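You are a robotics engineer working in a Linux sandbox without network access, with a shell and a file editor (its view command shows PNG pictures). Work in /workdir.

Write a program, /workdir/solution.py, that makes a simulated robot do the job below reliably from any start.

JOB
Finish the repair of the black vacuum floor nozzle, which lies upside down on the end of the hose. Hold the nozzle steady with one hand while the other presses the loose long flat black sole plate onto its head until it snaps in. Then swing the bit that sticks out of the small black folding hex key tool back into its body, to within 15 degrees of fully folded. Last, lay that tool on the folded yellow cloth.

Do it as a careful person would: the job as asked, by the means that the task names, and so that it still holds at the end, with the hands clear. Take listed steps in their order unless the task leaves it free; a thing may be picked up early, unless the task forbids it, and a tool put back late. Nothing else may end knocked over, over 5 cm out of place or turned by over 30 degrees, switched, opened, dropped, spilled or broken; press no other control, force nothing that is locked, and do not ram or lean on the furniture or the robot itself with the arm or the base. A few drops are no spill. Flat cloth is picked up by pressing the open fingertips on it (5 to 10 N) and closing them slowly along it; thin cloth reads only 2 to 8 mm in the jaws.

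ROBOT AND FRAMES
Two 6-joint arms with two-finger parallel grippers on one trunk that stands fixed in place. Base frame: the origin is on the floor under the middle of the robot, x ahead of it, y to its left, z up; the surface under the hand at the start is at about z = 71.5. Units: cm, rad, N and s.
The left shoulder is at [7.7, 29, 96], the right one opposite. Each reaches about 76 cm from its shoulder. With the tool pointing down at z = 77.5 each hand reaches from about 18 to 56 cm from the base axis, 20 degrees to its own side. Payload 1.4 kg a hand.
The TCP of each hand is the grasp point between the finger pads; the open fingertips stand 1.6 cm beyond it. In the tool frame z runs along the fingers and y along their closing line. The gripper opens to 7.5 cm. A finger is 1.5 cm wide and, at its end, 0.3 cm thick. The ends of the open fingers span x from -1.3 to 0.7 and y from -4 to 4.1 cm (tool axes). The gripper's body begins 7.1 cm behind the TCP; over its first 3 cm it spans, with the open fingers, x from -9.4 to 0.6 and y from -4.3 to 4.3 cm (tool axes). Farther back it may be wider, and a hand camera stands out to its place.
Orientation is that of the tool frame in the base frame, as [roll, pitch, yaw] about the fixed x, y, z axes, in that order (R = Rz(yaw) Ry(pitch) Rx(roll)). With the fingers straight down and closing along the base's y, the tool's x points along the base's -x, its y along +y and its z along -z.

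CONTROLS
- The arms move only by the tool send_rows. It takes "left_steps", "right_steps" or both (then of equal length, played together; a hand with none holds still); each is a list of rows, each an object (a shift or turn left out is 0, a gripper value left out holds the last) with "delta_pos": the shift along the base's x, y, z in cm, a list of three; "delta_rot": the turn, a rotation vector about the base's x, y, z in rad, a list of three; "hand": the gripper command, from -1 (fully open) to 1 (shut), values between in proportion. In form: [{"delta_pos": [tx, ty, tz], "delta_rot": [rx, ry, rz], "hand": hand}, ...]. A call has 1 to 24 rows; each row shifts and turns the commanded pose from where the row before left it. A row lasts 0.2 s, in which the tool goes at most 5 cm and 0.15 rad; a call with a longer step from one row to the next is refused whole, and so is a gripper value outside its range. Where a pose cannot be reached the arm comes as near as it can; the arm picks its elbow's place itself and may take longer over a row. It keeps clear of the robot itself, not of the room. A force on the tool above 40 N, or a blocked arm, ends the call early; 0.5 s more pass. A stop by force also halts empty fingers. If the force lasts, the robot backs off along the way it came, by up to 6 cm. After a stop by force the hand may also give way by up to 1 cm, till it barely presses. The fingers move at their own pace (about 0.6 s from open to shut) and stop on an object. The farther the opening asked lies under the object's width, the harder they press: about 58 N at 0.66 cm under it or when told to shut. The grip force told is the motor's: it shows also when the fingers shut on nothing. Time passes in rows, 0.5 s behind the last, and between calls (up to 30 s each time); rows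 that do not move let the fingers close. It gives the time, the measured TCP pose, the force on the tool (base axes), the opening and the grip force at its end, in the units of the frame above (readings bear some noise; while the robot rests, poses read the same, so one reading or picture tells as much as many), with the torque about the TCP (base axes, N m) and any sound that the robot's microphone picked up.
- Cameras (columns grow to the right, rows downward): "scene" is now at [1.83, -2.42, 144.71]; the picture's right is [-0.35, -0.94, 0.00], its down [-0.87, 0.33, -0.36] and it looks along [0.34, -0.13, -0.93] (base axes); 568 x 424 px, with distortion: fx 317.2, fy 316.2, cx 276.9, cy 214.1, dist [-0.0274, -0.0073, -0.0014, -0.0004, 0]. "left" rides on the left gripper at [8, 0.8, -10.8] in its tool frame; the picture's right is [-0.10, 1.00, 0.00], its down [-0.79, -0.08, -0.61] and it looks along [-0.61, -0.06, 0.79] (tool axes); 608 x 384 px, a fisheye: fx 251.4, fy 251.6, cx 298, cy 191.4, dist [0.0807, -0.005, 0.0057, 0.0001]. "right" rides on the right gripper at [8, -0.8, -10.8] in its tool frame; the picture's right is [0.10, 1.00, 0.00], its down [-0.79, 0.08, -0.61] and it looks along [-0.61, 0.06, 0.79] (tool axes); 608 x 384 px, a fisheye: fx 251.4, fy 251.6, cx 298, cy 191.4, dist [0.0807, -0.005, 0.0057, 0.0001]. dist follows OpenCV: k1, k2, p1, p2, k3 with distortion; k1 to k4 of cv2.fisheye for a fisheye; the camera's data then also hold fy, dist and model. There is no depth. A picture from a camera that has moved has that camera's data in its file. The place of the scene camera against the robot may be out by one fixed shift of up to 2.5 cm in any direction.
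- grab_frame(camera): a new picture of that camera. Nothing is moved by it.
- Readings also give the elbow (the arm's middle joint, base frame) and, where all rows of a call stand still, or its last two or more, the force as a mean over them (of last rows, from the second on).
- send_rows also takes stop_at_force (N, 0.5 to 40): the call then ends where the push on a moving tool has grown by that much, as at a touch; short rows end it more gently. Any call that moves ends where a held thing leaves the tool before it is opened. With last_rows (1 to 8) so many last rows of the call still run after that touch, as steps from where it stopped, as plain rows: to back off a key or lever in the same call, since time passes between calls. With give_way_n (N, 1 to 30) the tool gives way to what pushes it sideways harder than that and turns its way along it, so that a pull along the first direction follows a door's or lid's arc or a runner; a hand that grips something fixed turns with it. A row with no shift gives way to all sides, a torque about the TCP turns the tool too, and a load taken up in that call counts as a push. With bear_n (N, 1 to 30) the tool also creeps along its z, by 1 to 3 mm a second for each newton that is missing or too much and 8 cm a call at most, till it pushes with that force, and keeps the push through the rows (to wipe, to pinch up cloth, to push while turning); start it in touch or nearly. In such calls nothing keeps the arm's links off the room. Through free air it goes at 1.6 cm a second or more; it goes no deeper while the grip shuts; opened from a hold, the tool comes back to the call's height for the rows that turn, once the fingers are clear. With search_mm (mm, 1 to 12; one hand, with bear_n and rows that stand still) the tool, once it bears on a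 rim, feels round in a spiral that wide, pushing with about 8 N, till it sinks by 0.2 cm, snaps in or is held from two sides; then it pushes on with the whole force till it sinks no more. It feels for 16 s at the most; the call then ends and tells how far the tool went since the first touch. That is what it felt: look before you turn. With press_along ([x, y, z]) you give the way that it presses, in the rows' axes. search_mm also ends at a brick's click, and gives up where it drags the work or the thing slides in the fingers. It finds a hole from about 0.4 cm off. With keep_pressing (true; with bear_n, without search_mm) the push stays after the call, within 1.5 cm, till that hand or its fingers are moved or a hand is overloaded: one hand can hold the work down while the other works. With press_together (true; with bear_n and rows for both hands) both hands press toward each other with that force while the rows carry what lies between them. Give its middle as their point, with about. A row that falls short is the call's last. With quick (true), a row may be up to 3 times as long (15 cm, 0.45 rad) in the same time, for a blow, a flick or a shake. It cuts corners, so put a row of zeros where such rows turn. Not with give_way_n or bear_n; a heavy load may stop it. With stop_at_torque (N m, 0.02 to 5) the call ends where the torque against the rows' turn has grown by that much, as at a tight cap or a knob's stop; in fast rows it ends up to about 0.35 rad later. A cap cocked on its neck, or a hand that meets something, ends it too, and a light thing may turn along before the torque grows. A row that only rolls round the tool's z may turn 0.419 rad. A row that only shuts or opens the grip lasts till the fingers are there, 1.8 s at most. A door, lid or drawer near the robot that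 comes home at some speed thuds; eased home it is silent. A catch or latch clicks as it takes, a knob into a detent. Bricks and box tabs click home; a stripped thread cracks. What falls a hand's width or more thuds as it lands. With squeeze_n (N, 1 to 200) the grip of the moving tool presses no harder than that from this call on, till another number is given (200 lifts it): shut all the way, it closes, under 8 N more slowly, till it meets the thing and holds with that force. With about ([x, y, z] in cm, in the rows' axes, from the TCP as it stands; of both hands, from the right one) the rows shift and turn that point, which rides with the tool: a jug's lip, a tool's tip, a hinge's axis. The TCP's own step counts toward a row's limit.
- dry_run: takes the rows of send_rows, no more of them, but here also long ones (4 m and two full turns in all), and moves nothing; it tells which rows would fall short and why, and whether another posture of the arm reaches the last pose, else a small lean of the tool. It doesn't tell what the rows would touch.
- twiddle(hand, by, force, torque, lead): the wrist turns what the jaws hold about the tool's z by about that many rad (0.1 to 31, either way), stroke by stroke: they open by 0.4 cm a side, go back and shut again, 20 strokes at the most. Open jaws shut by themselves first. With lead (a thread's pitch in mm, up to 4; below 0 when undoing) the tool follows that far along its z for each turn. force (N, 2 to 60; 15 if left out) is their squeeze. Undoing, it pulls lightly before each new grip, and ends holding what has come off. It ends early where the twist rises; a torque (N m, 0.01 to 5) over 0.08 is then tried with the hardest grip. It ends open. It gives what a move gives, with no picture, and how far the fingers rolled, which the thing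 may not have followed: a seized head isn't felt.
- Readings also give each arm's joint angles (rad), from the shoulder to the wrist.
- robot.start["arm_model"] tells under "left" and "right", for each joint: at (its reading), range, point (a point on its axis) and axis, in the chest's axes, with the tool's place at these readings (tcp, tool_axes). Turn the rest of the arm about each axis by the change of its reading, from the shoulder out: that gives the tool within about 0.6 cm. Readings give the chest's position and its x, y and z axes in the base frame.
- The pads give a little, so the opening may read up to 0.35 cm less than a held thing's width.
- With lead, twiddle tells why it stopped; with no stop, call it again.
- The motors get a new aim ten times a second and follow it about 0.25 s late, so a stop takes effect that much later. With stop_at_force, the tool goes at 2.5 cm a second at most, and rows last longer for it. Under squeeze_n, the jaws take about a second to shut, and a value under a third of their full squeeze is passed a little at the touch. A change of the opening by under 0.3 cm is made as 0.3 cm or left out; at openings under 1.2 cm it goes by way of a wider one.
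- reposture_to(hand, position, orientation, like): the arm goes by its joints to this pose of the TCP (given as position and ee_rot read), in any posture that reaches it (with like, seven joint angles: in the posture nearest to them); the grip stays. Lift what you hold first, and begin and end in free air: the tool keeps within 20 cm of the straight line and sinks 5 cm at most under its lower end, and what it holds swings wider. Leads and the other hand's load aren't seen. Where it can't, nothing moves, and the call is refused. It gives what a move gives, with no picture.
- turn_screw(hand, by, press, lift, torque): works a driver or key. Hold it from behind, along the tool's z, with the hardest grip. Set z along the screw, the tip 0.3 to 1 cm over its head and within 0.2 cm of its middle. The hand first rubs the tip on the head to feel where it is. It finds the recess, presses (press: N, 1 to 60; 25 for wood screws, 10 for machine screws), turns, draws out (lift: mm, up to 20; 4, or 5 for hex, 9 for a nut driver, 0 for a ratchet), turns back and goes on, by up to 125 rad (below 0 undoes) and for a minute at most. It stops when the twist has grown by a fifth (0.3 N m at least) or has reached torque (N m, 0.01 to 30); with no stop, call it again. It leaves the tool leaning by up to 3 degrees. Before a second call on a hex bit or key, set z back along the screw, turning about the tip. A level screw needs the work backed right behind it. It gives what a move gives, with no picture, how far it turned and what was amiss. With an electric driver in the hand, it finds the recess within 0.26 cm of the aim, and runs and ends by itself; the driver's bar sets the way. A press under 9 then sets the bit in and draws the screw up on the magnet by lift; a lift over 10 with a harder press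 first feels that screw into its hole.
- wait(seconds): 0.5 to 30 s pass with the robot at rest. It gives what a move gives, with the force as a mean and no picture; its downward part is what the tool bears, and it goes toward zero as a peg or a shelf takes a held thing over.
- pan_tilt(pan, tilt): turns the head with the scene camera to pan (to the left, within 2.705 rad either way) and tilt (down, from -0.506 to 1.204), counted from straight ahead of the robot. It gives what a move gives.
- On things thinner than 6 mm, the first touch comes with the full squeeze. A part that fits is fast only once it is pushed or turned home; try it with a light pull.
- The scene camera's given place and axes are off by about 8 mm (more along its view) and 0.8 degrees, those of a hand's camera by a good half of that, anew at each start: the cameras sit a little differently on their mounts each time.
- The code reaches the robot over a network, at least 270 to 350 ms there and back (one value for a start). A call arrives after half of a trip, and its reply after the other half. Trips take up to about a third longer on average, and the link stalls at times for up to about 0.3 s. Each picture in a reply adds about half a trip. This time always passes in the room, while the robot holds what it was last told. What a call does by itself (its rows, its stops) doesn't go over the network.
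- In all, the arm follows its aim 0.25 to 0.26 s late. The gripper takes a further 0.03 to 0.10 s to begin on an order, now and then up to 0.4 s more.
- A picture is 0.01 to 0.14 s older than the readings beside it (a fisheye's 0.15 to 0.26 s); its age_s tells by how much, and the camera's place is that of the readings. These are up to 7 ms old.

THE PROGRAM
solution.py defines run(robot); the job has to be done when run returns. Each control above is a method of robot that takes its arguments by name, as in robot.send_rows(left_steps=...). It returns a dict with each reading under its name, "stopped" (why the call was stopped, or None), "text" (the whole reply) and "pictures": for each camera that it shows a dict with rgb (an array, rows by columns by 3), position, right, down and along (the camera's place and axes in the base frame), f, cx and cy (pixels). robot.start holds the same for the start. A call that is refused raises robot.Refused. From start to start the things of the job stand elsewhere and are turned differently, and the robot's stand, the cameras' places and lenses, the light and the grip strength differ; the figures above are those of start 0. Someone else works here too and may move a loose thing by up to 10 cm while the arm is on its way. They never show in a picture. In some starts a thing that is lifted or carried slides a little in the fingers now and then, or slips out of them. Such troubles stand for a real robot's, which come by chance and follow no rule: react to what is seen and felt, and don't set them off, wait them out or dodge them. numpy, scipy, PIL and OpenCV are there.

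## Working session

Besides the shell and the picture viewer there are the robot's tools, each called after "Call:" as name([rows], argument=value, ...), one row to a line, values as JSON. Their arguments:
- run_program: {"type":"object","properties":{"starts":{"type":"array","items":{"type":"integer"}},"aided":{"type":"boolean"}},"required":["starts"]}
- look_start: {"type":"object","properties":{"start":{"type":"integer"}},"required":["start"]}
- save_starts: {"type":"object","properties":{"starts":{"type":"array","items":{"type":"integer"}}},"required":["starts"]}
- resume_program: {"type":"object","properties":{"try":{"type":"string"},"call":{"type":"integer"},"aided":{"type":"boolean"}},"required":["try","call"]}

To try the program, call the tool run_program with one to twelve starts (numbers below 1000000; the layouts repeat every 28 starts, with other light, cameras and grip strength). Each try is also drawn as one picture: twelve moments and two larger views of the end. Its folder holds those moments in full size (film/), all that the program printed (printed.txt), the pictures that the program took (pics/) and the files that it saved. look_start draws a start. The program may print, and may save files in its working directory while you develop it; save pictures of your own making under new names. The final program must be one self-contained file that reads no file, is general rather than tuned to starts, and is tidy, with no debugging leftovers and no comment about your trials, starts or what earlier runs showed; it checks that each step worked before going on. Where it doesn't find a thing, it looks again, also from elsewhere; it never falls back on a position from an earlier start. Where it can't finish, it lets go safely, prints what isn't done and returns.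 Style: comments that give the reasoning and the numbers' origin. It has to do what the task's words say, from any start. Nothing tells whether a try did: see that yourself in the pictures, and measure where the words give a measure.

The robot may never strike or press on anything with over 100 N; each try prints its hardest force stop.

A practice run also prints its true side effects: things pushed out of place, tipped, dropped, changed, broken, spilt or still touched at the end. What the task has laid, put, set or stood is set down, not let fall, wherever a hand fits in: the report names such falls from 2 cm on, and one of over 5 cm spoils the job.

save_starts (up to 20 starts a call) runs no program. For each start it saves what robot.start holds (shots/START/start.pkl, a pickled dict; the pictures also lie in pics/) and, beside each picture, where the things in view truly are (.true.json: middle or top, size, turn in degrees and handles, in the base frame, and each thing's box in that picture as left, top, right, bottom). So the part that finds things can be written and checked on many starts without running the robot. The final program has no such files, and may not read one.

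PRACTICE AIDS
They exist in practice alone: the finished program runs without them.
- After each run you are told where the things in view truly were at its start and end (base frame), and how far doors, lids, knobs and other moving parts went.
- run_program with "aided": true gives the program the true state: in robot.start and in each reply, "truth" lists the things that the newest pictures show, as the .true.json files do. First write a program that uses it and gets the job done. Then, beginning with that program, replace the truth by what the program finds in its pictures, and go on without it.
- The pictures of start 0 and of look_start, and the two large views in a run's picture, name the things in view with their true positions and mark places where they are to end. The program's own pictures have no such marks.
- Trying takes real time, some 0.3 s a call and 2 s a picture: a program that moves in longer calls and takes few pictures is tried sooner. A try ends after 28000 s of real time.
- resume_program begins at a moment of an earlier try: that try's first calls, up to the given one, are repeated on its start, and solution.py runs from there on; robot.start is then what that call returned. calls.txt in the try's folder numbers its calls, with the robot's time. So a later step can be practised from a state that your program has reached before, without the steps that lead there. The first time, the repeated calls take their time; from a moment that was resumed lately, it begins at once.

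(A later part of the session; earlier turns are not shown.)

```bash
cd /workdir; ls; ls dev src; wc -l src/*; cat dev/mk2.sh; cat dev/spy.py; cat dev/ed.py
```

```text
__pycache__
dev
pics
runs
shots
solution.py
src
start0
tab.py
view
dev:
calib.py
calib2.py
calls.py
e1.py
e2.py
e3.py
e4.py
e5.py
e6.py
e7.py
e8.py
ed.py
g1.py
ident.py
lg.py
lib.py
mk.sh
mk2.sh
mont.py
moves.py
p1.py
r1.py
r2.py
reach.py
scn.py
show.py
spy.py
st0.py
vt.py

src:
10_base.py
20_arm.py
30_shapes.py
40_vision.py
50_find.py
60_plate.py
70_tool.py
80_cloth.py
90_run.py
   81 src/10_base.py
  197 src/20_arm.py
   55 src/30_shapes.py
  294 src/40_vision.py
   66 src/50_find.py
  184 src/60_plate.py
  197 src/70_tool.py
   43 src/80_cloth.py
   39 src/90_run.py
 1156 total
#!/bin/bash
cd /workdir; cat src/*.py "$@" > solution.py


# ================= development only
import pickle, time, inspect, traceback, builtins
np.set_printoptions(precision=2, suppress=True, linewidth=200)
LOG=[]; TRUTH={}; NOTES=[]; OUT=[]; SEEN={}
class Spy:
    def __init__(s,r):
        s._r=r; s.Refused=r.Refused; s.start=r.start; LOG.append(('start','start',{},r.start)); s.see(r.start)
    def see(s,o):
        t=o.get('truth')
        if isinstance(t,dict): t=t.get('things')
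        for x in t or []: TRUTH[x['name']]=x; SEEN[x['name']]=len(LOG)
    def __getattr__(s,n):
        f=getattr(s._r,n)
        def g(**k):
            fr=sys._getframe(1); names=[]
            while fr and len(names)<2:
                if fr.f_code.co_name not in('call','look','send','follow','go','g'): names.append(fr.f_code.co_name)
                fr=fr.f_back
            o=f(**k); q=dict(o)
            if n!='grab_frame': q.pop('pictures',None)
            LOG.append(('<'.join(names),n,k,q)); s.see(o)
            if o.get('heard') or o.get('stopped'): print(len(LOG)-1,'!!',names,o.get('heard'),o.get('stopped'))
            return o
        return g
import sys
NAMES={'nozzle':('nozzle head',1.3,79),'sole plate':('nozzle sole plate',-0.5,79),'hex key tool':('folding hex key tool',0,90),'cloth':('folded cleaning cloth',1,0)}
def true_pose(k):
    n,dz,dy=NAMES[k]; x=TRUTH.get(n)
    if not x: return None
    hd=heading_of(x['axis']) if 'axis' in x else x['yaw']+dy
    return lying(*x['centre'][:2],x['centre'][2]+dz,hd)
def note(tag,s,k):
    NOTES.append((len(LOG),tag,k,tuple(s.pose),s.twist,s.score))
    t=true_pose(k); e=''
    if t: e='err %s %.1f'%(t.local(s.pose.p),wrapped(s.pose.heading-t.heading,180))
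    print(len(LOG)-1,tag,k,'%.2f'%s.score,s.pose.p,'%.1f'%s.pose.heading,'tw',np.degrees(Rotation.from_matrix(s.pose.R.T@s.twist@s.pose.R).as_rotvec()).round(1),e)
def rel(tag):
    h,p=true_pose('nozzle'),true_pose('sole plate')
    if h and p: print(len(LOG)-1,tag,'TRUE plate in head',h.local(p.p),'%.1f'%wrapped(p.heading-h.heading,180))
def print(*a,**k): OUT.append(' '.join(str(x) for x in a))
def bit(tag):
    b=TRUTH.get('fold-out cross-head bit'); t=TRUTH.get('folding hex key tool')
    if t: print(len(LOG)-1,tag,'TRUE bit',b and b['now'],(t['centre'],t['yaw'],t['tilt']))
_run=run
def run(robot):
    try: (globals().get('dev_run') or _run)(Spy(robot))
    except Exception: print(traceback.format_exc())
    pickle.dump(LOG,open('log.pkl','wb')); pickle.dump(NOTES,open('notes.pkl','wb')); open('out.txt','w').write('\n'.join(OUT)+'\n')
    builtins.print('\n'.join(x for x in OUT if x.startswith(('Done','Not done','snapping','folding','laying','parking','Trace'))))
def sub(path,a,b,n=1):
    s=open(path).read(); assert s.count(a)>=1,(path,a); open(path,'w').write(s.replace(a,b,n))
def between(path,a,b,new):
    s=open(path).read(); i=s.index(a); j=s.index(b,i) if b else len(s); open(path,'w').write(s[:i]+new+s[j:])
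B,A,S,V,F,P,T,C,R=['/workdir/src/'+x+'.py' for x in '10_base 20_arm 30_shapes 40_vision 50_find 60_plate 70_tool 80_cloth 90_run'.split()]
```

```bash
cd /workdir; cat src/10_base.py src/20_arm.py
```

```text
"""Snap the sole plate onto the nozzle, fold the hex key tool, lay it on the cloth.

Lengths are in cm, forces in N, named angles (heading, tilt, lean) in degrees.
"""
import copy
from collections import namedtuple

import cv2
import numpy as np
from scipy.spatial.transform import Rotation

TABLE = 71.5  # height of the work top, from the task; contacts are found by touch
WORKPLACE = ((48, 0), 40)  # middle and radius of all that the hands can get at
UP = np.array([0.0, 0.0, 1.0])


class Trouble(Exception):
    """A step did not turn out as it should; the text says what was seen or felt."""


# ---------------------------------------------------------------- geometry

def turn(vector):
    """Rotation matrix of a rotation vector (rad)."""
    return Rotation.from_rotvec(vector).as_matrix()


def turn_between(start, end):
    """Rotation vector (rad, base axes) that takes one orientation to another."""
    return Rotation.from_matrix(end @ start.T).as_rotvec()


def yawed(heading):
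    return turn(np.radians(heading) * UP)


def heading_of(vector):
    return np.degrees(np.arctan2(vector[1], vector[0]))


def wrapped(angle, period=360.0):
    return (angle + period / 2) % period - period / 2


def pointing(heading, tilt=0.0, lean=0.0):
    """Hand orientation: fingers down, then tilted toward the heading and leant to its left.

    The jaws close across the heading. The camera rides behind the fingers, and
    the gripper's body stands out ahead of them.
    """
    return (yawed(heading) @ turn([np.radians(lean), 0, 0]) @ turn([0, -np.radians(tilt), 0])
            @ np.diag([-1.0, 1.0, -1.0]))


class Pose(namedtuple("Pose", "p R")):
    """A place and an orientation; a @ b is b, given in a's frame, in the outer frame."""

    def __matmul__(self, other):
        return Pose(self.at(other.p), self.R @ other.R)

    def at(self, points):
        return np.asarray(points, float) @ self.R.T + self.p

    def local(self, points):
        return (np.asarray(points, float) - self.p) @ self.R

    def inverse(self):
        return Pose(-self.p @ self.R, self.R.T)

    def shifted(self, offset):
        return Pose(self.p + offset, self.R)

    @property
    def heading(self):
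        return heading_of(self.R[:, 0])


def lying(x, y, z, heading):
    return Pose(np.array([x, y, z], float), yawed(heading))


# ---------------------------------------------------------------- arms

JOINTS = [0, 1, 3, 4, 5, 6]  # the third of the seven readings is a fixed dummy
STIFFNESS = np.array([80.0, 80.0, 80.0, 10.0, 10.0, 10.0])  # N m/rad: motor torque over joint lag
JAW_SPAN = 7.5
MAX_ROWS = 24
MAX_LEAD = 2.0  # more than the joints' sag and friction need; at 2 to 6 N/cm it keeps a blocked hand gentle
REST = {"delta_pos": [0, 0, 0]}


def row_between(start, end, count=1):
    """The row that, played count times, leads from one pose to the other."""
    return {"delta_pos": ((end.p - start.p) / count).tolist(),
            "delta_rot": (turn_between(start.R, end.R) / count).tolist()}


class Arm:
    """One arm. Rows shift the commanded pose ("aim"), which the soft joints trail."""

    def __init__(self, rig, side):
        self.rig, self.side = rig, side
        model = rig.reading["arm_model"][side]
        chest = np.array(rig.reading["chest position"])
        self.home = np.array(model["at"])[JOINTS]
        self.limits = np.array(model["range"])[JOINTS]
        self.points = np.array(model["point"])[JOINTS] + chest
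        axes = np.array(model["axis"])[JOINTS]
        self.axes = axes / np.linalg.norm(axes, axis=1, keepdims=True)
        self.tool = Pose(np.array(model["tcp"]) + chest,
                         Rotation.from_matrix(np.array(model["tool_axes"]).T).as_matrix())
        self.aim = self.pose
        self.twist = np.eye(3)  # how the hand was last seen to be turned from its reading

    def read(self, name):
        return np.array(self.rig.reading[f"{self.side}_{name}"], float)

    @property
    def pose(self):
        return Pose(self.read("position"), Rotation.from_euler("xyz", self.read("ee_rot")).as_matrix())

    @property
    def width(self):
        return float(self.read("width"))

    @property
    def joints(self):
        return self.read("joint angles")[JOINTS]

    def outward(self, point):
        """Heading from the shoulder's upright axis to a point."""
        return heading_of(point - self.points[0])

    def forward(self, joints):
        """Tool pose at these joint angles, and its Jacobian (m and rad per rad)."""
        frame = Pose(np.zeros(3), np.eye(3))
        points, axes = [], []
        for point, axis, change in zip(self.points, self.axes, joints - self.home):
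            points.append(frame.at(point))
            axes.append(frame.R @ axis)
            R = turn(axis * change)
            frame = frame @ Pose(point - R @ point, R)
        pose = frame @ self.tool
        return pose, np.vstack([np.cross(axes, (pose.p - points) / 100).T, np.transpose(axes)])

    def solve(self, pose, joints=None):
        """Joint angles for a pose (damped least squares), or None if it is out of reach."""
        joints = self.home.copy() if joints is None else joints
        weight = np.array([100, 100, 100, 20, 20, 20.0])  # 1 rad counts as 20 cm, the hand's length
        for _ in range(60):
            now, jacobian = self.forward(joints)
            error = np.r_[pose.p - now.p, 20 * turn_between(now.R, pose.R)]
            if np.linalg.norm(error) < 0.02:
                return joints
            J = jacobian * weight[:, None]
            step = J.T @ np.linalg.solve(J @ J.T + np.eye(6), error)
            joints = np.clip(joints + step * min(1, 0.4 / np.abs(step).max()), *self.limits.T)
        return None

    def reaches(self, *poses):
        """True with room to spare (1.5 cm farther out, 0.05 rad inside each joint's range) and clear of the robot."""
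        way = [self.aim]
        for pose in poses:
            joints = self.solve(pose.shifted(1.5 * yawed(self.outward(pose.p))[:, 0]))
            if joints is None or np.abs(joints[:, None] - self.limits).min() < 0.05 or self.solve(pose) is None:
                return False
            way += self.route(way[-1], pose, MAX_ROWS // len(poses))
        return self.may_follow(way[1:])

    def may_follow(self, poses):
        rows = [row_between(*pair) for pair in zip([self.aim] + poses, poses)]
        return "every row is in reach" in self.rig.call("dry_run", **{f"{self.side}_steps": rows})["text"]

    def route(self, start, end, count=None):
        """Poses from start to end, even in the joints so that each is in reach, and never below both."""
        first, last = self.solve(start, self.joints), self.solve(end)
        if last is None:
            raise Trouble(f"the {self.side} hand cannot reach {np.round(end.p)}")
        first = self.joints if first is None else first
        count = count or int(np.abs(last - first).max() / 0.1) + 1
        way = [self.forward(first + (last - first) * k / count)[0] for k in range(1, count)]
        return [via.shifted(UP * max(0, min(start.p[2], end.p[2]) - via.p[2])) for via in way] + [end]

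    def send(self, rows, **options):
        """Play rows; a stop, or a row that falls short, leaves the aim where the hand is."""
        for first in range(0, len(rows), MAX_ROWS):
            part = rows[first:first + MAX_ROWS]
            reply = self.rig.call("send_rows", **{f"{self.side}_steps": part}, **options)
            for row in part:
                self.aim = Pose(self.aim.p + row.get("delta_pos", 0),
                                turn(row.get("delta_rot", np.zeros(3))) @ self.aim.R)
            short = [line for line in reply["text"].splitlines() if "out of reach" in line]
            if reply["stopped"] or short:
                self.aim = self.pose
                raise Trouble(reply["stopped"] or short[0])

    def follow(self, poses, step=3.5, rest=1, **options):
        """Move the aim through these poses in straight lines, then rest for some rows."""
        rows = []
        for start, end in zip([self.aim] + poses, poses):
            count = int(max(np.linalg.norm(end.p - start.p) / step,
                            np.linalg.norm(turn_between(start.R, end.R)) / 0.13)) + 1
            rows += [row_between(start, end, count)] * count
        self.send(rows + [REST] * rest, **options)

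    def go(self, pose, **options):
        self.follow([pose], **options)

    def travel(self, pose, rest=2):
        """A long move through free air. The rest lets the fisheye's picture, 0.26 s old at most, catch up."""
        self.follow(self.route(self.aim, pose), rest=rest)

    def settle(self, pose, within=0.15):
        """Go to a nearby pose, nudging the aim till the reading, which sag and friction hold off it, is there."""
        for _ in range(7):
            shift, rotation = pose.p - self.pose.p, turn_between(self.pose.R, pose.R)
            if np.linalg.norm(shift) < within and np.linalg.norm(rotation) < within / 15:
                return
            lead = self.aim.p + shift - pose.p
            lead *= min(1, MAX_LEAD / (np.linalg.norm(lead) + 1e-9))
            self.go(Pose(pose.p + lead, turn(rotation) @ self.aim.R), step=2)
        if np.linalg.norm(pose.p - self.pose.p) > within + 0.5:
            raise Trouble(f"the {self.side} hand is held {np.linalg.norm(pose.p - self.pose.p):.1f} cm off its goal")

    def rise(self, height):
        """Lift straight up by at least this much."""
        top = self.pose.p[2] + height
        for _ in range(3):
            if self.pose.p[2] < top - 0.15:
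                self.go(self.aim.shifted(UP * (top + 0.2 - self.pose.p[2])), step=2)

    def pressing(self, force, aim):
        """The aim that adds a straight downward push to a given one. Aiming lower alone would push outward too."""
        joints = self.solve(aim, self.joints)
        if joints is not None:
            return self.forward(joints - force * self.forward(joints)[1][2] / STIFFNESS)[0]
        raise Trouble(f"the {self.side} hand is at the end of its reach")

    def retake_aim(self):
        """After bear_n has crept by an untold way, name the pose outright. The hand must be in free air."""
        self.aim = self.pose.shifted(0.5 * UP)
        self.rig.call("reposture_to", hand=self.side, position=self.aim.p.tolist(),
                      orientation=self.read("ee_rot").tolist(), like=self.read("joint angles").tolist())

    def open(self, width=JAW_SPAN):
        self.send([{"hand": 1 - 2 * width / JAW_SPAN}, REST])

    def shut(self, squeeze):
        self.send([{"hand": 1}] + [REST] * 5, squeeze_n=squeeze)
        return self.width


class Rig:
    """The robot, its latest readings and its two arms."""

    def __init__(self, robot):
        self.robot, self.reading = robot, dict(robot.start)
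        self.left, self.right = Arm(self, "left"), Arm(self, "right")
        self.sounds = ""  # all that the microphone has picked up
        self.scene_shift = np.zeros(3)  # brings the scene camera into agreement with the right hand's

    def call(self, control, **arguments):
        try:
            reply = getattr(self.robot, control)(**arguments)
        except self.robot.Refused as refusal:
            raise Trouble(f"{control} was refused: {refusal}") from refusal
        self.reading.update(reply)
        self.sounds += str(reply.get("heard") or "")
        return reply

    def look(self, camera):
        picture = self.call("grab_frame", camera=camera)["pictures"][camera]
        arm = getattr(self, camera, None)
        if arm:
            return View(picture, arm.pose, arm.width)
        return View({**picture, "position": picture["position"] + self.scene_shift})
```

```bash
cd /workdir; cat src/30_shapes.py src/40_vision.py
```

```text
# ---------------------------------------------------------------- shapes
# Each thing is a list of convex parts, given by their corners and measured from
# pictures and grip readings. Its frame has x along its length and z up.

def slab(length, width, z, corner=0.0, middle=(0.0, 0.0)):
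    """The corners of a level rectangle, rounded by the given radius."""
    arc = np.radians([0, 45, 90] if corner else [45])
    quarter = [length / 2 - corner, width / 2 - corner] + corner * np.c_[np.cos(arc), np.sin(arc)]
    ring = np.vstack([quarter * signs for signs in ((1, 1), (1, -1), (-1, 1), (-1, -1))]) + middle
    return np.c_[ring, np.full(len(ring), z)]


def rod(start, end, radius):
    """The corners of a level cylinder."""
    across = yawed(heading_of(np.subtract(end, start)))[:, 1]
    angles = np.linspace(0, 2 * np.pi, 16, endpoint=False)[:, None]
    ring = radius * (np.cos(angles) * across + np.sin(angles) * UP)
    return np.vstack([ring + start, ring + end])


# height: of the frame's origin over the table; level: the height at which its footprint shows best.
Shape = namedtuple("Shape", "name parts height level")

# The nozzle's origin is the middle of the face that takes the plate; the neck leaves toward -y.
NOZZLE = Shape("nozzle", [
    np.vstack([slab(26.2, 6.0, -2.0, 0.3), slab(27.0, 7.36, 0.05, 0.83), slab(25.0, 6.65, 0.35)]),  # head
    np.vstack([slab(7.75, 2.85, z, middle=(0, -5.55)) for z in (-1.6, 1.55)]),  # wheel block
    rod((4.0, -5.8, 0.3), (5.0, -5.8, 0.3), 1.53), rod((-4.0, -5.8, 0.3), (-5.0, -5.8, 0.3), 1.53),
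    rod((0, -7.0, -0.6), (0, -11.3, -0.6), 1.95), rod((0, -11.3, -0.6), (-1.5, -16.0, -0.6), 1.95)], 2.6, 2.0)

HEAD = NOZZLE._replace(parts=NOZZLE.parts[:4])  # what shows of it while the other hand holds the neck

# The plate's origin is the middle of its underside, so that it is home at the nozzle's origin.
PLATE = Shape("sole plate", [np.array([(x, y, z) for x in (-13.12, 13.12) for y, z in (
    (-2.75, 0), (-2.78, 0.93), (2.4, 0.88), (2.73, 0.41), (2.75, 0))])], 0.0, 0.6)
HOLE, STRIPS = np.array([-11.75, -0.17]), np.array([-0.1, 1.25])  # marks on its top: a screw hole, the red strips' middle
COVERED_HEAD = HEAD._replace(parts=HEAD.parts + PLATE.parts)

# The hex key tool: two cheeks, tallest in the middle, and the folded keys between; the bit leaves toward +x.
CHEEK = np.array([(x, y, z) for x, half in ((-4.02, 0.75), (-1.4, 1.02), (1.4, 1.02), (4.02, 0.75))
                  for y in (1.45, 1.95) for z in (-half, half)])
TOOL = Shape("hex key tool", [CHEEK, CHEEK * (1, -1, 1),
                              np.vstack([slab(7.4, 3.0, z) for z in (-0.25, 0.25)])], 1.1, 1.3)

CLOTH = Shape("cloth", [slab(15.0, 15.0, 0.0)], 2.0, 2.0)


def gripper_parts(width):
    """The two fingers and the body, in the tool frame, a little oversize."""
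    finger = np.array([(x, width / 2 + y, z) for z, xs, ys in ((1.9, (-0.7, 0.7), (-0.3, 0.5)),
                                                               (-5.5, (-5.0, 0.7), (-0.3, 3.6)))
                       for x in xs for y in ys])
    return [finger, finger * (1, -1, 1), np.vstack([slab(10.2, 9.4, z, middle=(-4.3, 0)) for z in (-6.9, -12)])]


# ---------------------------------------------------------------- vision

GOOD_FIT = 0.45  # share of an outline that must lie on edges; true ones give over 0.55, clutter about 0.3


class Sighting(namedtuple("Sighting", "pose twist score")):
    """Where a thing is, upright, as reckoned from the hand's read position.

    The hand is truly turned by "twist" (a few degrees) from how it reads. Errors
    of the read position go into the pose, and so cancel when the same hand goes there.
    """

    def hand(self, position, orientation):
        """The hand pose to ask for, given in the thing's frame."""
        wanted = self.pose @ Pose(np.asarray(position, float), orientation)
        return Pose(wanted.p, self.twist.T @ wanted.R)


class View:
    """A picture with its camera. The table is red wood, and all parts are black or steel."""

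    def __init__(self, picture, hand=None, width=None):
        self.lens = picture
        axes = np.array([picture["right"], picture["down"], picture["along"]], float).T
        self.camera = Pose(np.array(picture["position"], float), Rotation.from_matrix(axes).as_matrix())
        self.hand = hand or self.camera
        self.rgb = cv2.GaussianBlur(np.asarray(picture["rgb"], np.float32), (0, 0), 0.7)
        self.free = np.ones(self.rgb.shape[:2], np.float32)  # 0 where the picture tells nothing
        if hand:
            rows, columns = np.indices(self.free.shape)
            self.free[np.hypot(columns - picture["cx"], rows - picture["cy"]) > 290] = 0  # fisheye's rim
            for part in gripper_parts(width):
                self.hide(hand.at(part))
        # Red minus green is near 0 on black, grey and glare alike, and stays up on wood in shadow.
        red, green, blue = self.rgb.transpose(2, 0, 1)
        woody = (red > 1.2 * green) & (green > 0.9 * blue) & (red > 40) & (self.free > 0)
        self.wood_colour = np.median(self.rgb[woody], axis=0) if woody.any() else np.array([130, 75, 60])
        self.wood = np.tanh((red - green) / (0.7 * (self.wood_colour[0] - self.wood_colour[1])))
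        self.yellow = np.clip(((green - blue) / (green + blue + 20) - 0.2) / 0.15, 0, 1)  # wood stays under 0.2
        self.ground = np.maximum(self.wood, self.yellow)  # what a part may lie on

    def hide(self, corners, twist=np.eye(3)):
        """Blank out a convex body; the lens bends its edges, so points along them count too."""
        shares = np.linspace(0, 1, 6)[:, None, None, None]
        points = (shares * corners[:, None] + (1 - shares) * corners[None]).reshape(-1, 3)
        cv2.fillConvexPoly(self.free, cv2.convexHull(self.pixels(points, twist).astype(np.int32)), 0)

    def without(self, shape, sighting):
        """This view with a known thing blanked out, so that it is not taken for another."""
        rest = copy.copy(self)
        rest.free = self.free.copy()
        for part in shape.parts:
            rest.hide(sighting.pose.at(part), sighting.twist)
        return rest

    def eye(self, twist):
        """The camera's true pose if the hand is turned by twist from its reading."""
        return Pose(self.hand.p + twist @ (self.camera.p - self.hand.p), twist @ self.camera.R)

    def pixels(self, points, twist=np.eye(3)):
        x, y, z = np.moveaxis(self.eye(twist).local(points), -1, 0)
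        k = self.lens["dist"]
        if self.lens["model"] == "fisheye":
            radius = np.hypot(x, y) + 1e-9
            angle = np.minimum(np.arctan2(radius, z), 1.6)
            scale = angle * np.polyval([k[3], k[2], k[1], k[0], 1], angle ** 2) / radius
            x, y = x * scale, y * scale
        else:
            x, y = x / np.maximum(z, 1e-3), y / np.maximum(z, 1e-3)
            r2 = np.minimum(x * x + y * y, 3)
            scale = np.polyval([k[4], k[1], k[0], 1], r2)
            x, y = (x * scale + 2 * k[2] * x * y + k[3] * (r2 + 2 * x * x),
                    y * scale + 2 * k[3] * x * y + k[2] * (r2 + 2 * y * y))
        return np.stack([self.lens["f"] * x + self.lens["cx"], self.lens["fy"] * y + self.lens["cy"]], -1)

    @staticmethod
    def sample(image, pixels):
        return cv2.remap(image, pixels.astype(np.float32), None, cv2.INTER_LINEAR)

    def outline(self, parts, twist, spacing):
        """Points on the silhouette of convex parts, and for each a point just outside it.

        Everything lies below the camera, so hulls are taken on a level plane, where edges stay straight.
        """
        eye = self.eye(twist).p

        def flat(points):
            return ((points - eye)[:, :2] / np.maximum(eye[2] - points[:, 2:], 0.2)).astype(np.float32)

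        rings = [part[cv2.convexHull(flat(part), returnPoints=False)[:, 0]] for part in parts]
        points, outside, owners = [], [], []
        for owner, ring in enumerate(rings):
            edges = np.roll(ring, -1, axis=0) - ring
            lengths = np.linalg.norm(edges, axis=1)
            ends = np.cumsum(lengths)
            along = np.arange(spacing / 2, ends[-1], spacing)
            index = np.searchsorted(ends, along)
            on = ring[index] + edges[index] * (1 - (ends[index] - along) / lengths[index])[:, None]
            normal = np.cross(on - eye, edges[index])
            points.append(on)
            outside.append(on + 0.1 * normal / np.linalg.norm(normal, axis=1, keepdims=True))
            owners.append(np.full(len(on), owner))
        points, outside, owners = map(np.concatenate, (points, outside, owners))
        beyond = flat(points + 3 * (outside - points))
        covered = np.zeros(len(points), bool)
        for owner, ring in enumerate(rings):
            corners = flat(ring)
            edges, offsets = np.roll(corners, -1, axis=0) - corners, beyond[:, None] - corners
            sides = edges[:, 0] * offsets[..., 1] - edges[:, 1] * offsets[..., 0]
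            covered |= (sides > 0).all(axis=1) & (owners != owner)
        return points[~covered], outside[~covered], owners[~covered]

    def edges(self, pixels, normals, reach):
        """Along each normal: the offset (px) of the best step from thing to table, and its strength."""
        offsets = np.arange(-reach - 2, reach + 2.1, 0.5)
        lines = pixels[:, None] + offsets[:, None] * normals[:, None]
        values, free = self.sample(self.ground, lines), self.sample(self.free, lines) > 0.99
        steps = (values[:, 6:] + values[:, 5:-1] - values[:, :-6] - values[:, 1:-5]) / 2
        steps *= free[:, 6:] & free[:, :-6]
        offsets = offsets[3:-3]
        best = (steps * (1 - 0.3 * (offsets / reach) ** 2))[:, 1:-1].argmax(axis=1) + 1
        before, peak, after = (steps[np.arange(len(best)), best + k] for k in (-1, 0, 1))
        fine = np.clip(0.25 * (after - before) / np.maximum(2 * peak - before - after, 1e-3), -0.5, 0.5)
        return offsets[best] + fine, peak, free[:, len(offsets) // 2 + 3]

    def fit(self, things, twist, reaches=(20, 14, 10, 7, 5, 3, 3), doubt=(3, 3, 3, 1.5, 10)):
        """Pull the silhouettes of things, pairs of shape and pose, onto the picture's edges.

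        The unknowns are the hand's twist, one shift in height, and each thing's place and heading.
        doubt tells how far the given values may be off: the twist about the first thing's three axes,
        the height, and that thing's heading.
        """
        sigma = np.r_[np.radians(doubt[:3]), doubt[3], np.tile([10, 10, 0.3], len(things))]
        sigma[6] = np.radians(doubt[4])
        spacing = max(np.ptp(things[0][0].parts[0][:, 0]) / 50, 0.25)
        thing_of_part = np.array([k for k, (shape, _) in enumerate(things) for _ in shape.parts])
        table = things[0][1].p[2] - things[0][0].height  # they all lie on one table

        def state(x):
            poses = [Pose(np.r_[pose.p[:2] + (dx, dy), table + shape.height + x[3]], turn(spin * UP) @ pose.R)
                     for (shape, pose), (dx, dy, spin) in zip(things, x[4:].reshape(-1, 3))]
            return poses, turn(things[0][1].R @ x[:3]) @ twist

        x = np.zeros(len(sigma))
        for reach in reaches:
            poses, now = state(x)
            parts = [pose.at(part) for (shape, _), pose in zip(things, poses) for part in shape.parts]
            points, outside, part = self.outline(parts, now, spacing)
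            owner = thing_of_part[part]
            if len(points) < 10:
                return [Sighting(pose, twist, 0.0) for _, pose in things]
            pixels = self.pixels(points, now)
            normals = self.pixels(outside, now) - pixels
            normals /= np.linalg.norm(normals, axis=1, keepdims=True) + 1e-9
            offsets, strength, seen = self.edges(pixels, normals, reach)
            targets = pixels + offsets[:, None] * normals
            own = [pose.local(points[owner == k]) for k, pose in enumerate(poses)]
            # Neighbouring points err alike, hence the 0.2. An edge down at the table counts less:
            # there the glossy wall mirrors the wood, and the wood lies in shadow.
            low = (outside - points)[:, 2] < -0.01
            trust = 0.2 * np.clip(strength / 0.4, 0, 1) ** 2 * np.where(low, 0.25, 1)

            def misses(y):
                moved, moved_twist = state(y)
                places = np.vstack([pose.at(its) for pose, its in zip(moved, own)])
                return ((self.pixels(places, moved_twist) - targets) * normals).sum(axis=1)

            for _ in range(3):
                miss = misses(x)
                J = np.transpose([misses(x + 1e-4 * unit) - miss for unit in np.eye(len(x))]) / 1e-4
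                weight = trust / (1 + (3 * miss / reach) ** 2)  # far misses fade out
                x -= np.linalg.solve(J.T @ (weight[:, None] * J) + np.diag(sigma ** -2),
                                     J.T @ (weight * miss) + x / sigma ** 2)
        hits = (np.abs(misses(x)) < np.where(low, 2.5, 1.5)) & (strength > 0.2)
        self.last = (pixels, targets, hits, seen)  #D
        poses, now = state(x)
        return [Sighting(pose, now, hits[owner == k].sum() / max(seen[owner == k].sum(), 0.4 * (owner == k).sum(), 1))
                for k, pose in enumerate(poses)]

    def top_down(self, image, frame, half_size, cell, twist):
        """The picture laid onto a frame's x-y plane (columns along x, rows along y), and the cells' places."""
        xs, ys = (np.arange(-half, half + cell / 2, cell) for half in np.broadcast_to(half_size, 2))
        grid = np.dstack([*np.meshgrid(xs, ys), np.zeros((len(ys), len(xs)))])
        pixels = self.pixels(frame.at(grid), twist)
        return self.sample(image, pixels), self.sample(self.free, pixels), grid

    def candidates(self, shape, centre, radius, twist, headings, count):
        """The poses where the shape's footprint best covers its own colour, with wood all round."""
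        if shape is CLOTH:
            colour, around = self.yellow, 1 - self.yellow
        else:  # black; glare and steel count a little
            colour = np.clip(1 - self.ground, 0, 1) * np.clip(1.9 - self.rgb[..., 1] / self.wood_colour[1], 0.6, 1)
            around = np.clip(self.ground / 0.6, 0, 1)
        cell, size = 0.5, max(np.abs(part[:, :2]).max() for part in shape.parts) * 1.2 + 3
        frame = lying(centre[0], centre[1], TABLE + shape.level, 0)
        maps, free, grid = self.top_down(np.dstack([colour, around]), frame, radius + size, cell, twist)
        maps = maps * free[..., None] + 0.4 * (1 - free[..., None])  # what is hidden speaks neither way
        near = np.linalg.norm(grid, axis=2) <= radius
        middle = int(size / cell)
        found = []
        for heading in headings:
            inside = np.zeros((2 * middle + 1,) * 2, np.uint8)
            for part in shape.parts:
                corners = np.round(16 * ((part @ yawed(heading).T)[:, :2] / cell + middle)).astype(np.int32)
                cv2.fillConvexPoly(inside, cv2.convexHull(corners), 1, shift=4)
            ring = cv2.dilate(inside, np.ones((9, 9))) - cv2.dilate(inside, np.ones((3, 3)))
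            own, clear = (cv2.filter2D(maps[..., k], -1, np.float32(mask) / mask.sum())
                          for k, mask in enumerate((cv2.erode(inside, np.ones((3, 3))), ring)))
            score = near * own * clear ** 2  # squared, as a piece of the hose has half its ring clear
            peaks = np.argwhere((score == cv2.dilate(score, np.ones((13, 13)))) & (score > 0.1))
            found += [(score[r, c], *frame.at(grid[r, c])[:2], heading) for r, c in peaks]
        best = []
        for score, x, y, heading in sorted(found, reverse=True):
            pose = lying(x, y, TABLE + shape.height, heading)
            if len(best) < count and all(np.linalg.norm(pose.p - other.pose.p) > 3 for other in best):
                best.append(Sighting(pose, twist, score))
        return best

    def find(self, shape, centre, radius, twist=np.eye(3), headings=range(0, 180, 5)):
        """The best sighting of a thing within radius of a place, or None."""
        if shape is CLOTH:  # its colour is like nothing else, and its middle is wanted to a centimetre only
            return next((one for one in self.candidates(shape, centre, radius, twist, range(0, 90, 10), 1)
                         if one.score > 0.25), None)
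        # The scene camera is far off and sits firmly; a hand's camera is near and may be twisted.
        options = dict(reaches=(6, 6, 5, 4, 3, 3), doubt=(0.1, 0.1, 0.1, 1, 30)) if self.hand is self.camera else {}
        found = [self.fit([(shape, rough.pose)], twist, **options)[0]
                 for rough in self.candidates(shape, centre, radius, twist, headings, 12 if shape is TOOL else 3)]
        found = [one for one in found if one.score > GOOD_FIT and (shape is not TOOL or self.mottled(one))]
        return max(found, key=lambda one: one.score, default=None)

    def room(self, tool):
        """A function that gives, for points near the tool, the distance to anything but bare table or the tool.

        The floor is red too, so only the patch counts on which the tool lies.
        """
        cell, count = 0.4, 65
        frame = Pose(np.r_[tool.p[:2], TABLE + 1], tool.R)
        maps, _, grid = self.top_down(np.dstack([self.ground, self.yellow]), frame, cell * count, cell, np.eye(3))
        body, bit = ((np.abs(grid[..., :2]) < half).all(axis=2) for half in ((5.2, 3.2), (8.5, 1.0)))
        patches = cv2.connectedComponents(np.uint8((cv2.medianBlur(maps[..., 0], 3) > 0.45) | body | bit))[1]
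        bare = np.uint8((patches == patches[count, count]) & (maps[..., 1] < 0.5))
        distance = cell * cv2.distanceTransform(np.pad(bare[1:-1, 1:-1], 1), cv2.DIST_L2, 5)
        return lambda points: self.sample(distance, frame.local(points)[None, :, :2] / cell + count)[0]

    def plate_marks(self, head):
        """Where the plate lies on the head, or None: its shift along it, and across it at the near end and middle.

        Black on black shows no outline, so this goes by the plate's two red strips and its near screw hole.
        """
        cell = 0.05
        face, _, grid = self.top_down(self.rgb, head.pose.shifted(0.9 * UP), (16, 5), cell, head.twist)
        red, green = face[..., 0], face[..., 1]

        def match(image, half_size, pattern, allowed):
            half = np.round(np.array(half_size) / cell).astype(int)
            x, y = np.meshgrid(*(cell * np.arange(-n, n + 1) for n in half))
            scores = cv2.matchTemplate(image, np.float32(pattern(x, y)), cv2.TM_CCOEFF_NORMED)
            places = grid[half[1]:-half[1], half[0]:-half[0], :2]
            best = np.unravel_index((scores * allowed(places)).argmax(), scores.shape)
            return places[best], scores[best]

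        strips, strip_score = match((red - green) / (red + green + 20), (4.5, 2.0),
                                    lambda x, y: (abs(x) < 3.1) & (abs(abs(y) - 1.24) < 0.31), lambda at: 1)
        hole, hole_score = match(np.log(green + 5), (0.6, 0.6), lambda x, y: np.hypot(x, y) > 0.39,
                                 lambda at: (abs(at - strips - (HOLE - STRIPS)) < (0.8, 1.2)).all(axis=2))
        print('   marks', strips, round(strip_score, 2), hole, round(hole_score, 2))  #D
        if min(strip_score, hole_score) > 0.45:
            return (*(hole - HOLE), strips[1] - STRIPS[1])
        return None

    def mottled(self, sighting):
        """Black with bright steel between, unlike the plug, the brushes and the steel dish."""
        green = self.top_down(self.rgb[..., 1], sighting.pose, (3.8, 1.6), 0.2, sighting.twist)[0]
        dark, bright = np.percentile(green, [10, 95]) / self.wood_colour[1]
        return dark < 0.9 and bright > 1.0

    def rod_contrast(self, sighting, start, end):
        """How clearly a thin steel rod shows between two points of a thing's frame, and whether one could show there.

        Steel is grey, and wood and cloth both have more red than blue.
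        """
        red, _, blue = self.rgb.transpose(2, 0, 1)
        warmth = (red - blue) / (red + blue + 20) / (
            (self.wood_colour[0] - self.wood_colour[2]) / (self.wood_colour[0] + self.wood_colour[2] + 20))
        line = sighting.pose.at(np.linspace(start, end, 12))
        pixels = self.pixels(line, sighting.twist)
        along = pixels[-1] - pixels[0]
        step = np.array([-along[1], along[0]]) / (np.linalg.norm(along) + 1e-9)
        step *= 0.1 * self.lens["f"] / np.linalg.norm(line.mean(axis=0) - self.eye(sighting.twist).p)  # 1 mm sideways
        strip = pixels[:, None] + np.arange(-12, 13)[:, None] * step
        values = self.sample(warmth, strip) * self.sample(self.free, strip)
        ridge = np.minimum(values[:, :-10], values[:, 10:]) - values[:, 5:-5]
        return np.median(ridge, axis=0).max(), np.percentile(values, 15) > 0.5
```

```bash
cd /workdir; cat src/50_find.py src/60_plate.py
```

```text
# ---------------------------------------------------------------- finding things

def park(arm):
    """Let go safely, and take the hand out to its own side, clear of the table and the scene camera's view."""
    if 1 < arm.width < 5.8 and arm.read("grasp_force") > 10:  # still holding something: lower it till it bears
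        arm.follow([], rest=20, bear_n=3, press_along=[0, 0, -1])
        arm.aim = arm.pose
        arm.open(6.3)
    side = np.sign(arm.points[0][1])
    parked = Pose(np.array([28, 42 * side, 96.0]), pointing(20 * side))
    if np.linalg.norm(arm.pose.p - parked.p) > 3:
        arm.rise(TABLE + 11 - arm.pose.p[2])
        arm.retake_aim()
        arm.travel(parked, rest=0)


def survey(rig, shape):
    """Find a thing with the scene camera, ahead first, then to the sides and farther off; gives the view too."""
    for pan, tilt in ((-0.05, 1.0), (-0.5, 1.0), (0.4, 1.0), (-0.05, 0.7)):
        rig.call("pan_tilt", pan=pan, tilt=tilt)
        view = rig.look("scene")
        found = view.find(NOZZLE, *WORKPLACE, headings=range(0, 360, 5))
        if shape is not NOZZLE:
            found = (view.without(NOZZLE, found) if found else view).find(shape, *WORKPLACE)
        if found:
            note('scene', found, shape.name)  #D
            return found, view
    raise Trouble(f"the {shape.name} is not to be seen")


def stance(arm, sighting, position, heading, tilts):
    """The hand at a place in a thing's frame, with the first of these tilts that lets it get there."""
    for tilt in tilts:
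        pose = sighting.hand(position, pointing(heading, tilt))
        if arm.reaches(pose):
            return pose
    raise Trouble(f"the {arm.side} hand cannot reach {np.round(sighting.pose.at(position))}")


def near(heading, spread=15):
    return heading + np.arange(-spread, spread + 1, 5)


def facing(sighting, heading):
    """An outline is the same turned end for end; this is the sighting that points nearest to the heading."""
    flip = 180 * (abs(wrapped(sighting.pose.heading - heading)) > 90)
    return sighting._replace(pose=sighting.pose @ lying(0, 0, 0, flip))


def sight(arm, view, shape, guess, radius, headings):
    found = view.find(shape, guess.p, radius, arm.twist, headings)
    if not found:
        raise Trouble(f"the {arm.side} hand does not see the {shape.name} near {np.round(guess.p)}")
    arm.twist = found.twist
    return found


def track(arm, view, things):
    """Follow things, pairs of shape and last sighting, into a nearer view of the same hand."""
    found = view.fit([(shape, last.pose) for shape, last in things], things[0][1].twist)
    if found[0].score < GOOD_FIT:
        note('lost', found[0], things[0][0].name)  #D
        raise Trouble(f"the {things[0][0].name} is no longer where the {arm.side} hand saw it")
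    arm.twist = found[0].twist
    return found

# ---------------------------------------------------------------- step 1: the sole plate

NECK = np.array([-0.9, -13.7, -0.3])  # a straight piece of the neck, far enough back to leave the other hand room
TIP = 1.6  # the fingertips end this far below the TCP, at any tilt from 0 to 35 degrees
PLATE_TOP = 0.9


def hold_nozzle(rig, rough):
    """Grip the neck with the right hand; gives the nozzle's pose."""
    hand = rig.right
    hand.open()
    hand.travel(stance(hand, rough, (0, -10, 13), 90, (15, 25, 35)))
    nozzle = sight(hand, rig.look("right"), NOZZLE, rough.pose, 12, near(rough.pose.heading, 30))
    note('neck', nozzle, 'nozzle')  #D
    if np.linalg.norm(nozzle.pose.p - rough.pose.p) < 5:  # no more than the cameras can disagree by
        rig.scene_shift += nozzle.pose.p - rough.pose.p
    grip = pointing(73, 33)  # along that piece, and leaning back from the head
    hand.travel(nozzle.hand(NECK + 5.5 * UP, grip), rest=0)
    hand.settle(nozzle.hand(NECK, grip), within=0.25)
    if abs(hand.shut(30) - 3.9) > 0.4:  # the neck is 3.9 thick
        raise Trouble(f"the jaws read {hand.width:.1f} cm on the nozzle's neck")
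    return nozzle.pose


def plate_grip(hand, plate, head):
    """How to take the plate: as central and upright as reach allows, but with its near end in view."""
    for along in (-6, -8, -10):
        for tilt in (12, 20, 28, 34, 38):
            grip = Pose(np.array([along, 0, TIP]), pointing(0, tilt))
            if hand.reaches(*(thing.hand(grip.p + offset, grip.R) for thing in (head, plate)
                              for offset in ((-3, 0, 3), (0, 0, 0), (0, 0, 5)))):
                return grip
    raise Trouble("the sole plate is out of reach")


def fetch_plate(rig, nozzle, rough):
    """Grip the plate by its long edges; gives the head and the plate as the left hand saw them, and the grip."""
    hand = rig.left
    hand.open()
    hand.travel(stance(hand, facing(rough, nozzle.heading), (-12, -5, 14), 0, (5, 15, 25, 35, 45)))
    view = rig.look("left")
    head = sight(hand, view, HEAD, nozzle, 5, near(nozzle.heading))
    plate = facing(sight(hand, view.without(NOZZLE, head), PLATE, rough.pose, 13, range(0, 180, 5)), nozzle.heading)
    plate, head = track(hand, view, [(PLATE, plate), (HEAD, head)])
    note('over', plate, 'sole plate'); note('over', head, 'nozzle')  #D
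    grip = plate_grip(hand, plate, head)
    print('grip', grip.p, np.degrees(turn_between(pointing(0), grip.R)))  #D
    # The plate will hide the head, so the head is measured now, from the posture that will place it.
    hand.travel(head.hand(grip.p + (-2.5, 0, 3), grip.R))
    head, plate = track(hand, rig.look("left"), [(HEAD, head), (PLATE, plate)])
    note('bare', head, 'nozzle'); note('bare', plate, 'sole plate')  #D
    hand.follow([plate.hand(grip.p + (-2.5, 0, height), grip.R) for height in (6, 3)], rest=2)
    plate, = track(hand, rig.look("left"), [(PLATE, plate)])
    note('pre', plate, 'sole plate')  #D
    hand.settle(plate.hand(grip.p + 0.6 * UP, grip.R), within=0.2)
    hand.go(hand.pressing(5, hand.aim.shifted(-0.6 * UP)), step=1)  # one edge is only 0.4 high: tips on the table
    print('touch', plate.pose.local(hand.pose.p), grip.p)  #D
    if abs(hand.shut(50) - 5.5) > 0.3:  # the plate is 5.5 wide
        raise Trouble(f"the jaws read {hand.width:.1f} cm on the sole plate")
    return head, plate, grip


def place_plate(rig, head, plate, grip):
    """Carry the plate over and let it into the channel between the head's bristles."""
    hand = rig.left
    # First out from under whatever overhangs its far end, then up beside the head.
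    sideways = -np.clip(head.pose.local(plate.pose.p)[1] - 9.5, 0, 3) * head.pose.R[:, 1]
    hand.settle(plate.hand(grip.p + 0.9 * UP, grip.R), within=0.4)
    hand.go(hand.aim.shifted(sideways), step=1.5, rest=0)
    hand.rise(3.0)
    guess = Pose(hand.pose.p, hand.twist @ hand.pose.R) @ grip.inverse()
    plate, = track(hand, rig.look("left"), [(PLATE, plate._replace(pose=guess))])
    held = plate.pose.inverse() @ Pose(hand.pose.p, plate.twist @ hand.pose.R)
    print('held', round(plate.score, 2), held.p, np.degrees(turn_between(grip.R, held.R)))  #D
    note('held', plate, 'sole plate')  #D
    hand.settle(head.hand(held.p + (0, 0.15, 1.5), held.R), within=0.2)
    hand.settle(head.hand(held.p + (-0.1, 0.15, 0.6), held.R), within=0.08)  # the fingertips are just over the bristles
    hand.open(6.3)  # any wider would brush the wheel
    hand.rise(3)


def plate_offset(rig, head):
    """Look down on the head; gives it anew, and how far the plate on it is from home."""
    hand = rig.left
    hand.travel(stance(hand, head, (-8, 0, 5), 0, (0, 8, 16, 24, 32)))
    view = rig.look("left")
    head, = track(hand, view, [(COVERED_HEAD, head)])
    note('top', head, 'nozzle'); rel('top')  #D
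    offset = view.plate_marks(head)
    if offset is None:
        raise Trouble("the sole plate does not show on the head")
    print('   offset', np.array(offset))  #D
    return head, offset


def touch_plate(hand, head, along, force):
    """Set the shut fingertips on the plate's flat ridge; gives the aim at which they barely touch.

    Upright fingers spare the soft wrist. The deep aim that gives the force must keep clear of the other arm too.
    """
    poses = (head.hand((along, 0, PLATE_TOP + TIP), pointing(heading, tilt, lean))
             for tilt in (10, 18, 26, 32, 38) for heading, lean in ((0, 0), (15, 0), (20, -10)))
    pose = next((pose for pose in poses if hand.solve(pose) is not None and hand.reaches(
        pose.shifted(3 * UP), pose, hand.pressing(force, pose))), None)
    if pose is None:
        raise Trouble("the sole plate cannot be reached on the head")
    print('   touch at', np.degrees(turn_between(head.twist.T @ head.pose.R @ pointing(0), pose.R)))  #D
    hand.shut(60)
    hand.travel(pose.shifted(2.5 * UP), rest=0)
    hand.settle(pose.shifted(0.6 * UP), within=0.2)
    return hand.aim.shifted(-0.6 * UP)


def slide(hand, shift):
    """Move a touching hand by this much, as read. The joints' friction takes up the first nudges."""
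    start, length = hand.pose.p, np.linalg.norm(shift)
    way = shift / length
    for _ in range(8):
        left = length - (hand.pose.p - start) @ way
        if left < 0.04:
            return
        hand.go(hand.aim.shifted(way * (left + 0.15)), step=1)


def nudge_plate(hand, head, along, shift):
    """Drag the plate with a light fingertip, by a shift in the head's frame."""
    print('   nudge', along, shift)  #D
    touching = touch_plate(hand, head, along, 8)
    hand.go(hand.pressing(6, touching), step=1.2)
    slide(hand, head.pose.R @ shift)
    touching = touching.shifted(head.pose.R @ shift)
    hand.follow([touching, touching.shifted(4 * UP)], step=1.5)
    hand.open(6.3)


def press_plate(hand, head):
    """Press on the plate's very middle, as it only tips if pressed beside it; up to the 30 N that such a fit may need."""
    touching = touch_plate(hand, head, -0.5, 30)
    hand.go(hand.pressing(20, touching), step=1.2, rest=2)  # a deeper aim would count as a blocked arm
    print('   press', head.pose.local(hand.pose.p), hand.read('force'), hand.rig.sounds)  #D
    if "snap" not in hand.rig.sounds:
        way = hand.pressing(30, touching).p - hand.aim.p
        way /= np.linalg.norm(way)
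        hand.follow([], rest=14, bear_n=min(30, -32 * way[2]), press_along=way.tolist())
        print('   bear', way, head.pose.local(hand.pose.p), hand.read('force'), hand.rig.sounds)  #D
    hand.go(touching, step=2, rest=0)
    hand.rise(3)
    hand.retake_aim()
    hand.open(6.3)


def fit_plate(rig):
    """Hold the nozzle, put the plate on its head, and line it up and press till it is heard to snap."""
    if "snap" in rig.sounds:
        return
    hand = rig.left
    rough, _ = survey(rig, NOZZLE)
    try:
        loose, _ = survey(rig, PLATE)
    except Trouble:  # then it may lie on the head already
        loose = None
    nozzle = hold_nozzle(rig, rough)
    if loose:
        head, plate, grip = fetch_plate(rig, nozzle, loose)
        place_plate(rig, head, plate, grip)
    else:
        hand.travel(stance(hand, Sighting(nozzle, hand.twist, 0), (-12, 5, 14), 0, (5, 15, 25, 35, 45)))
        head = sight(hand, rig.look("left"), HEAD, nozzle, 5, near(nozzle.heading))
    for _ in range(4):
        for _ in range(3):
            head, (along, near_end, middle) = plate_offset(rig, head)
            if abs(near_end - middle) > 0.35:
                nudge_plate(hand, head, -9, np.array([0, -near_end, 0]))
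            elif abs(along) > 0.2 or abs(middle) > 0.3:  # beyond that it rides on the bristles or misses the catches
                nudge_plate(hand, head, -0.5, np.array([-along, -1.3 * middle, 0]))
            else:
                break
        press_plate(hand, head)
        if "snap" in rig.sounds:
            plate_offset(rig, head)  #D
            rig.right.open()
            return
    raise Trouble("the sole plate does not snap in")
```

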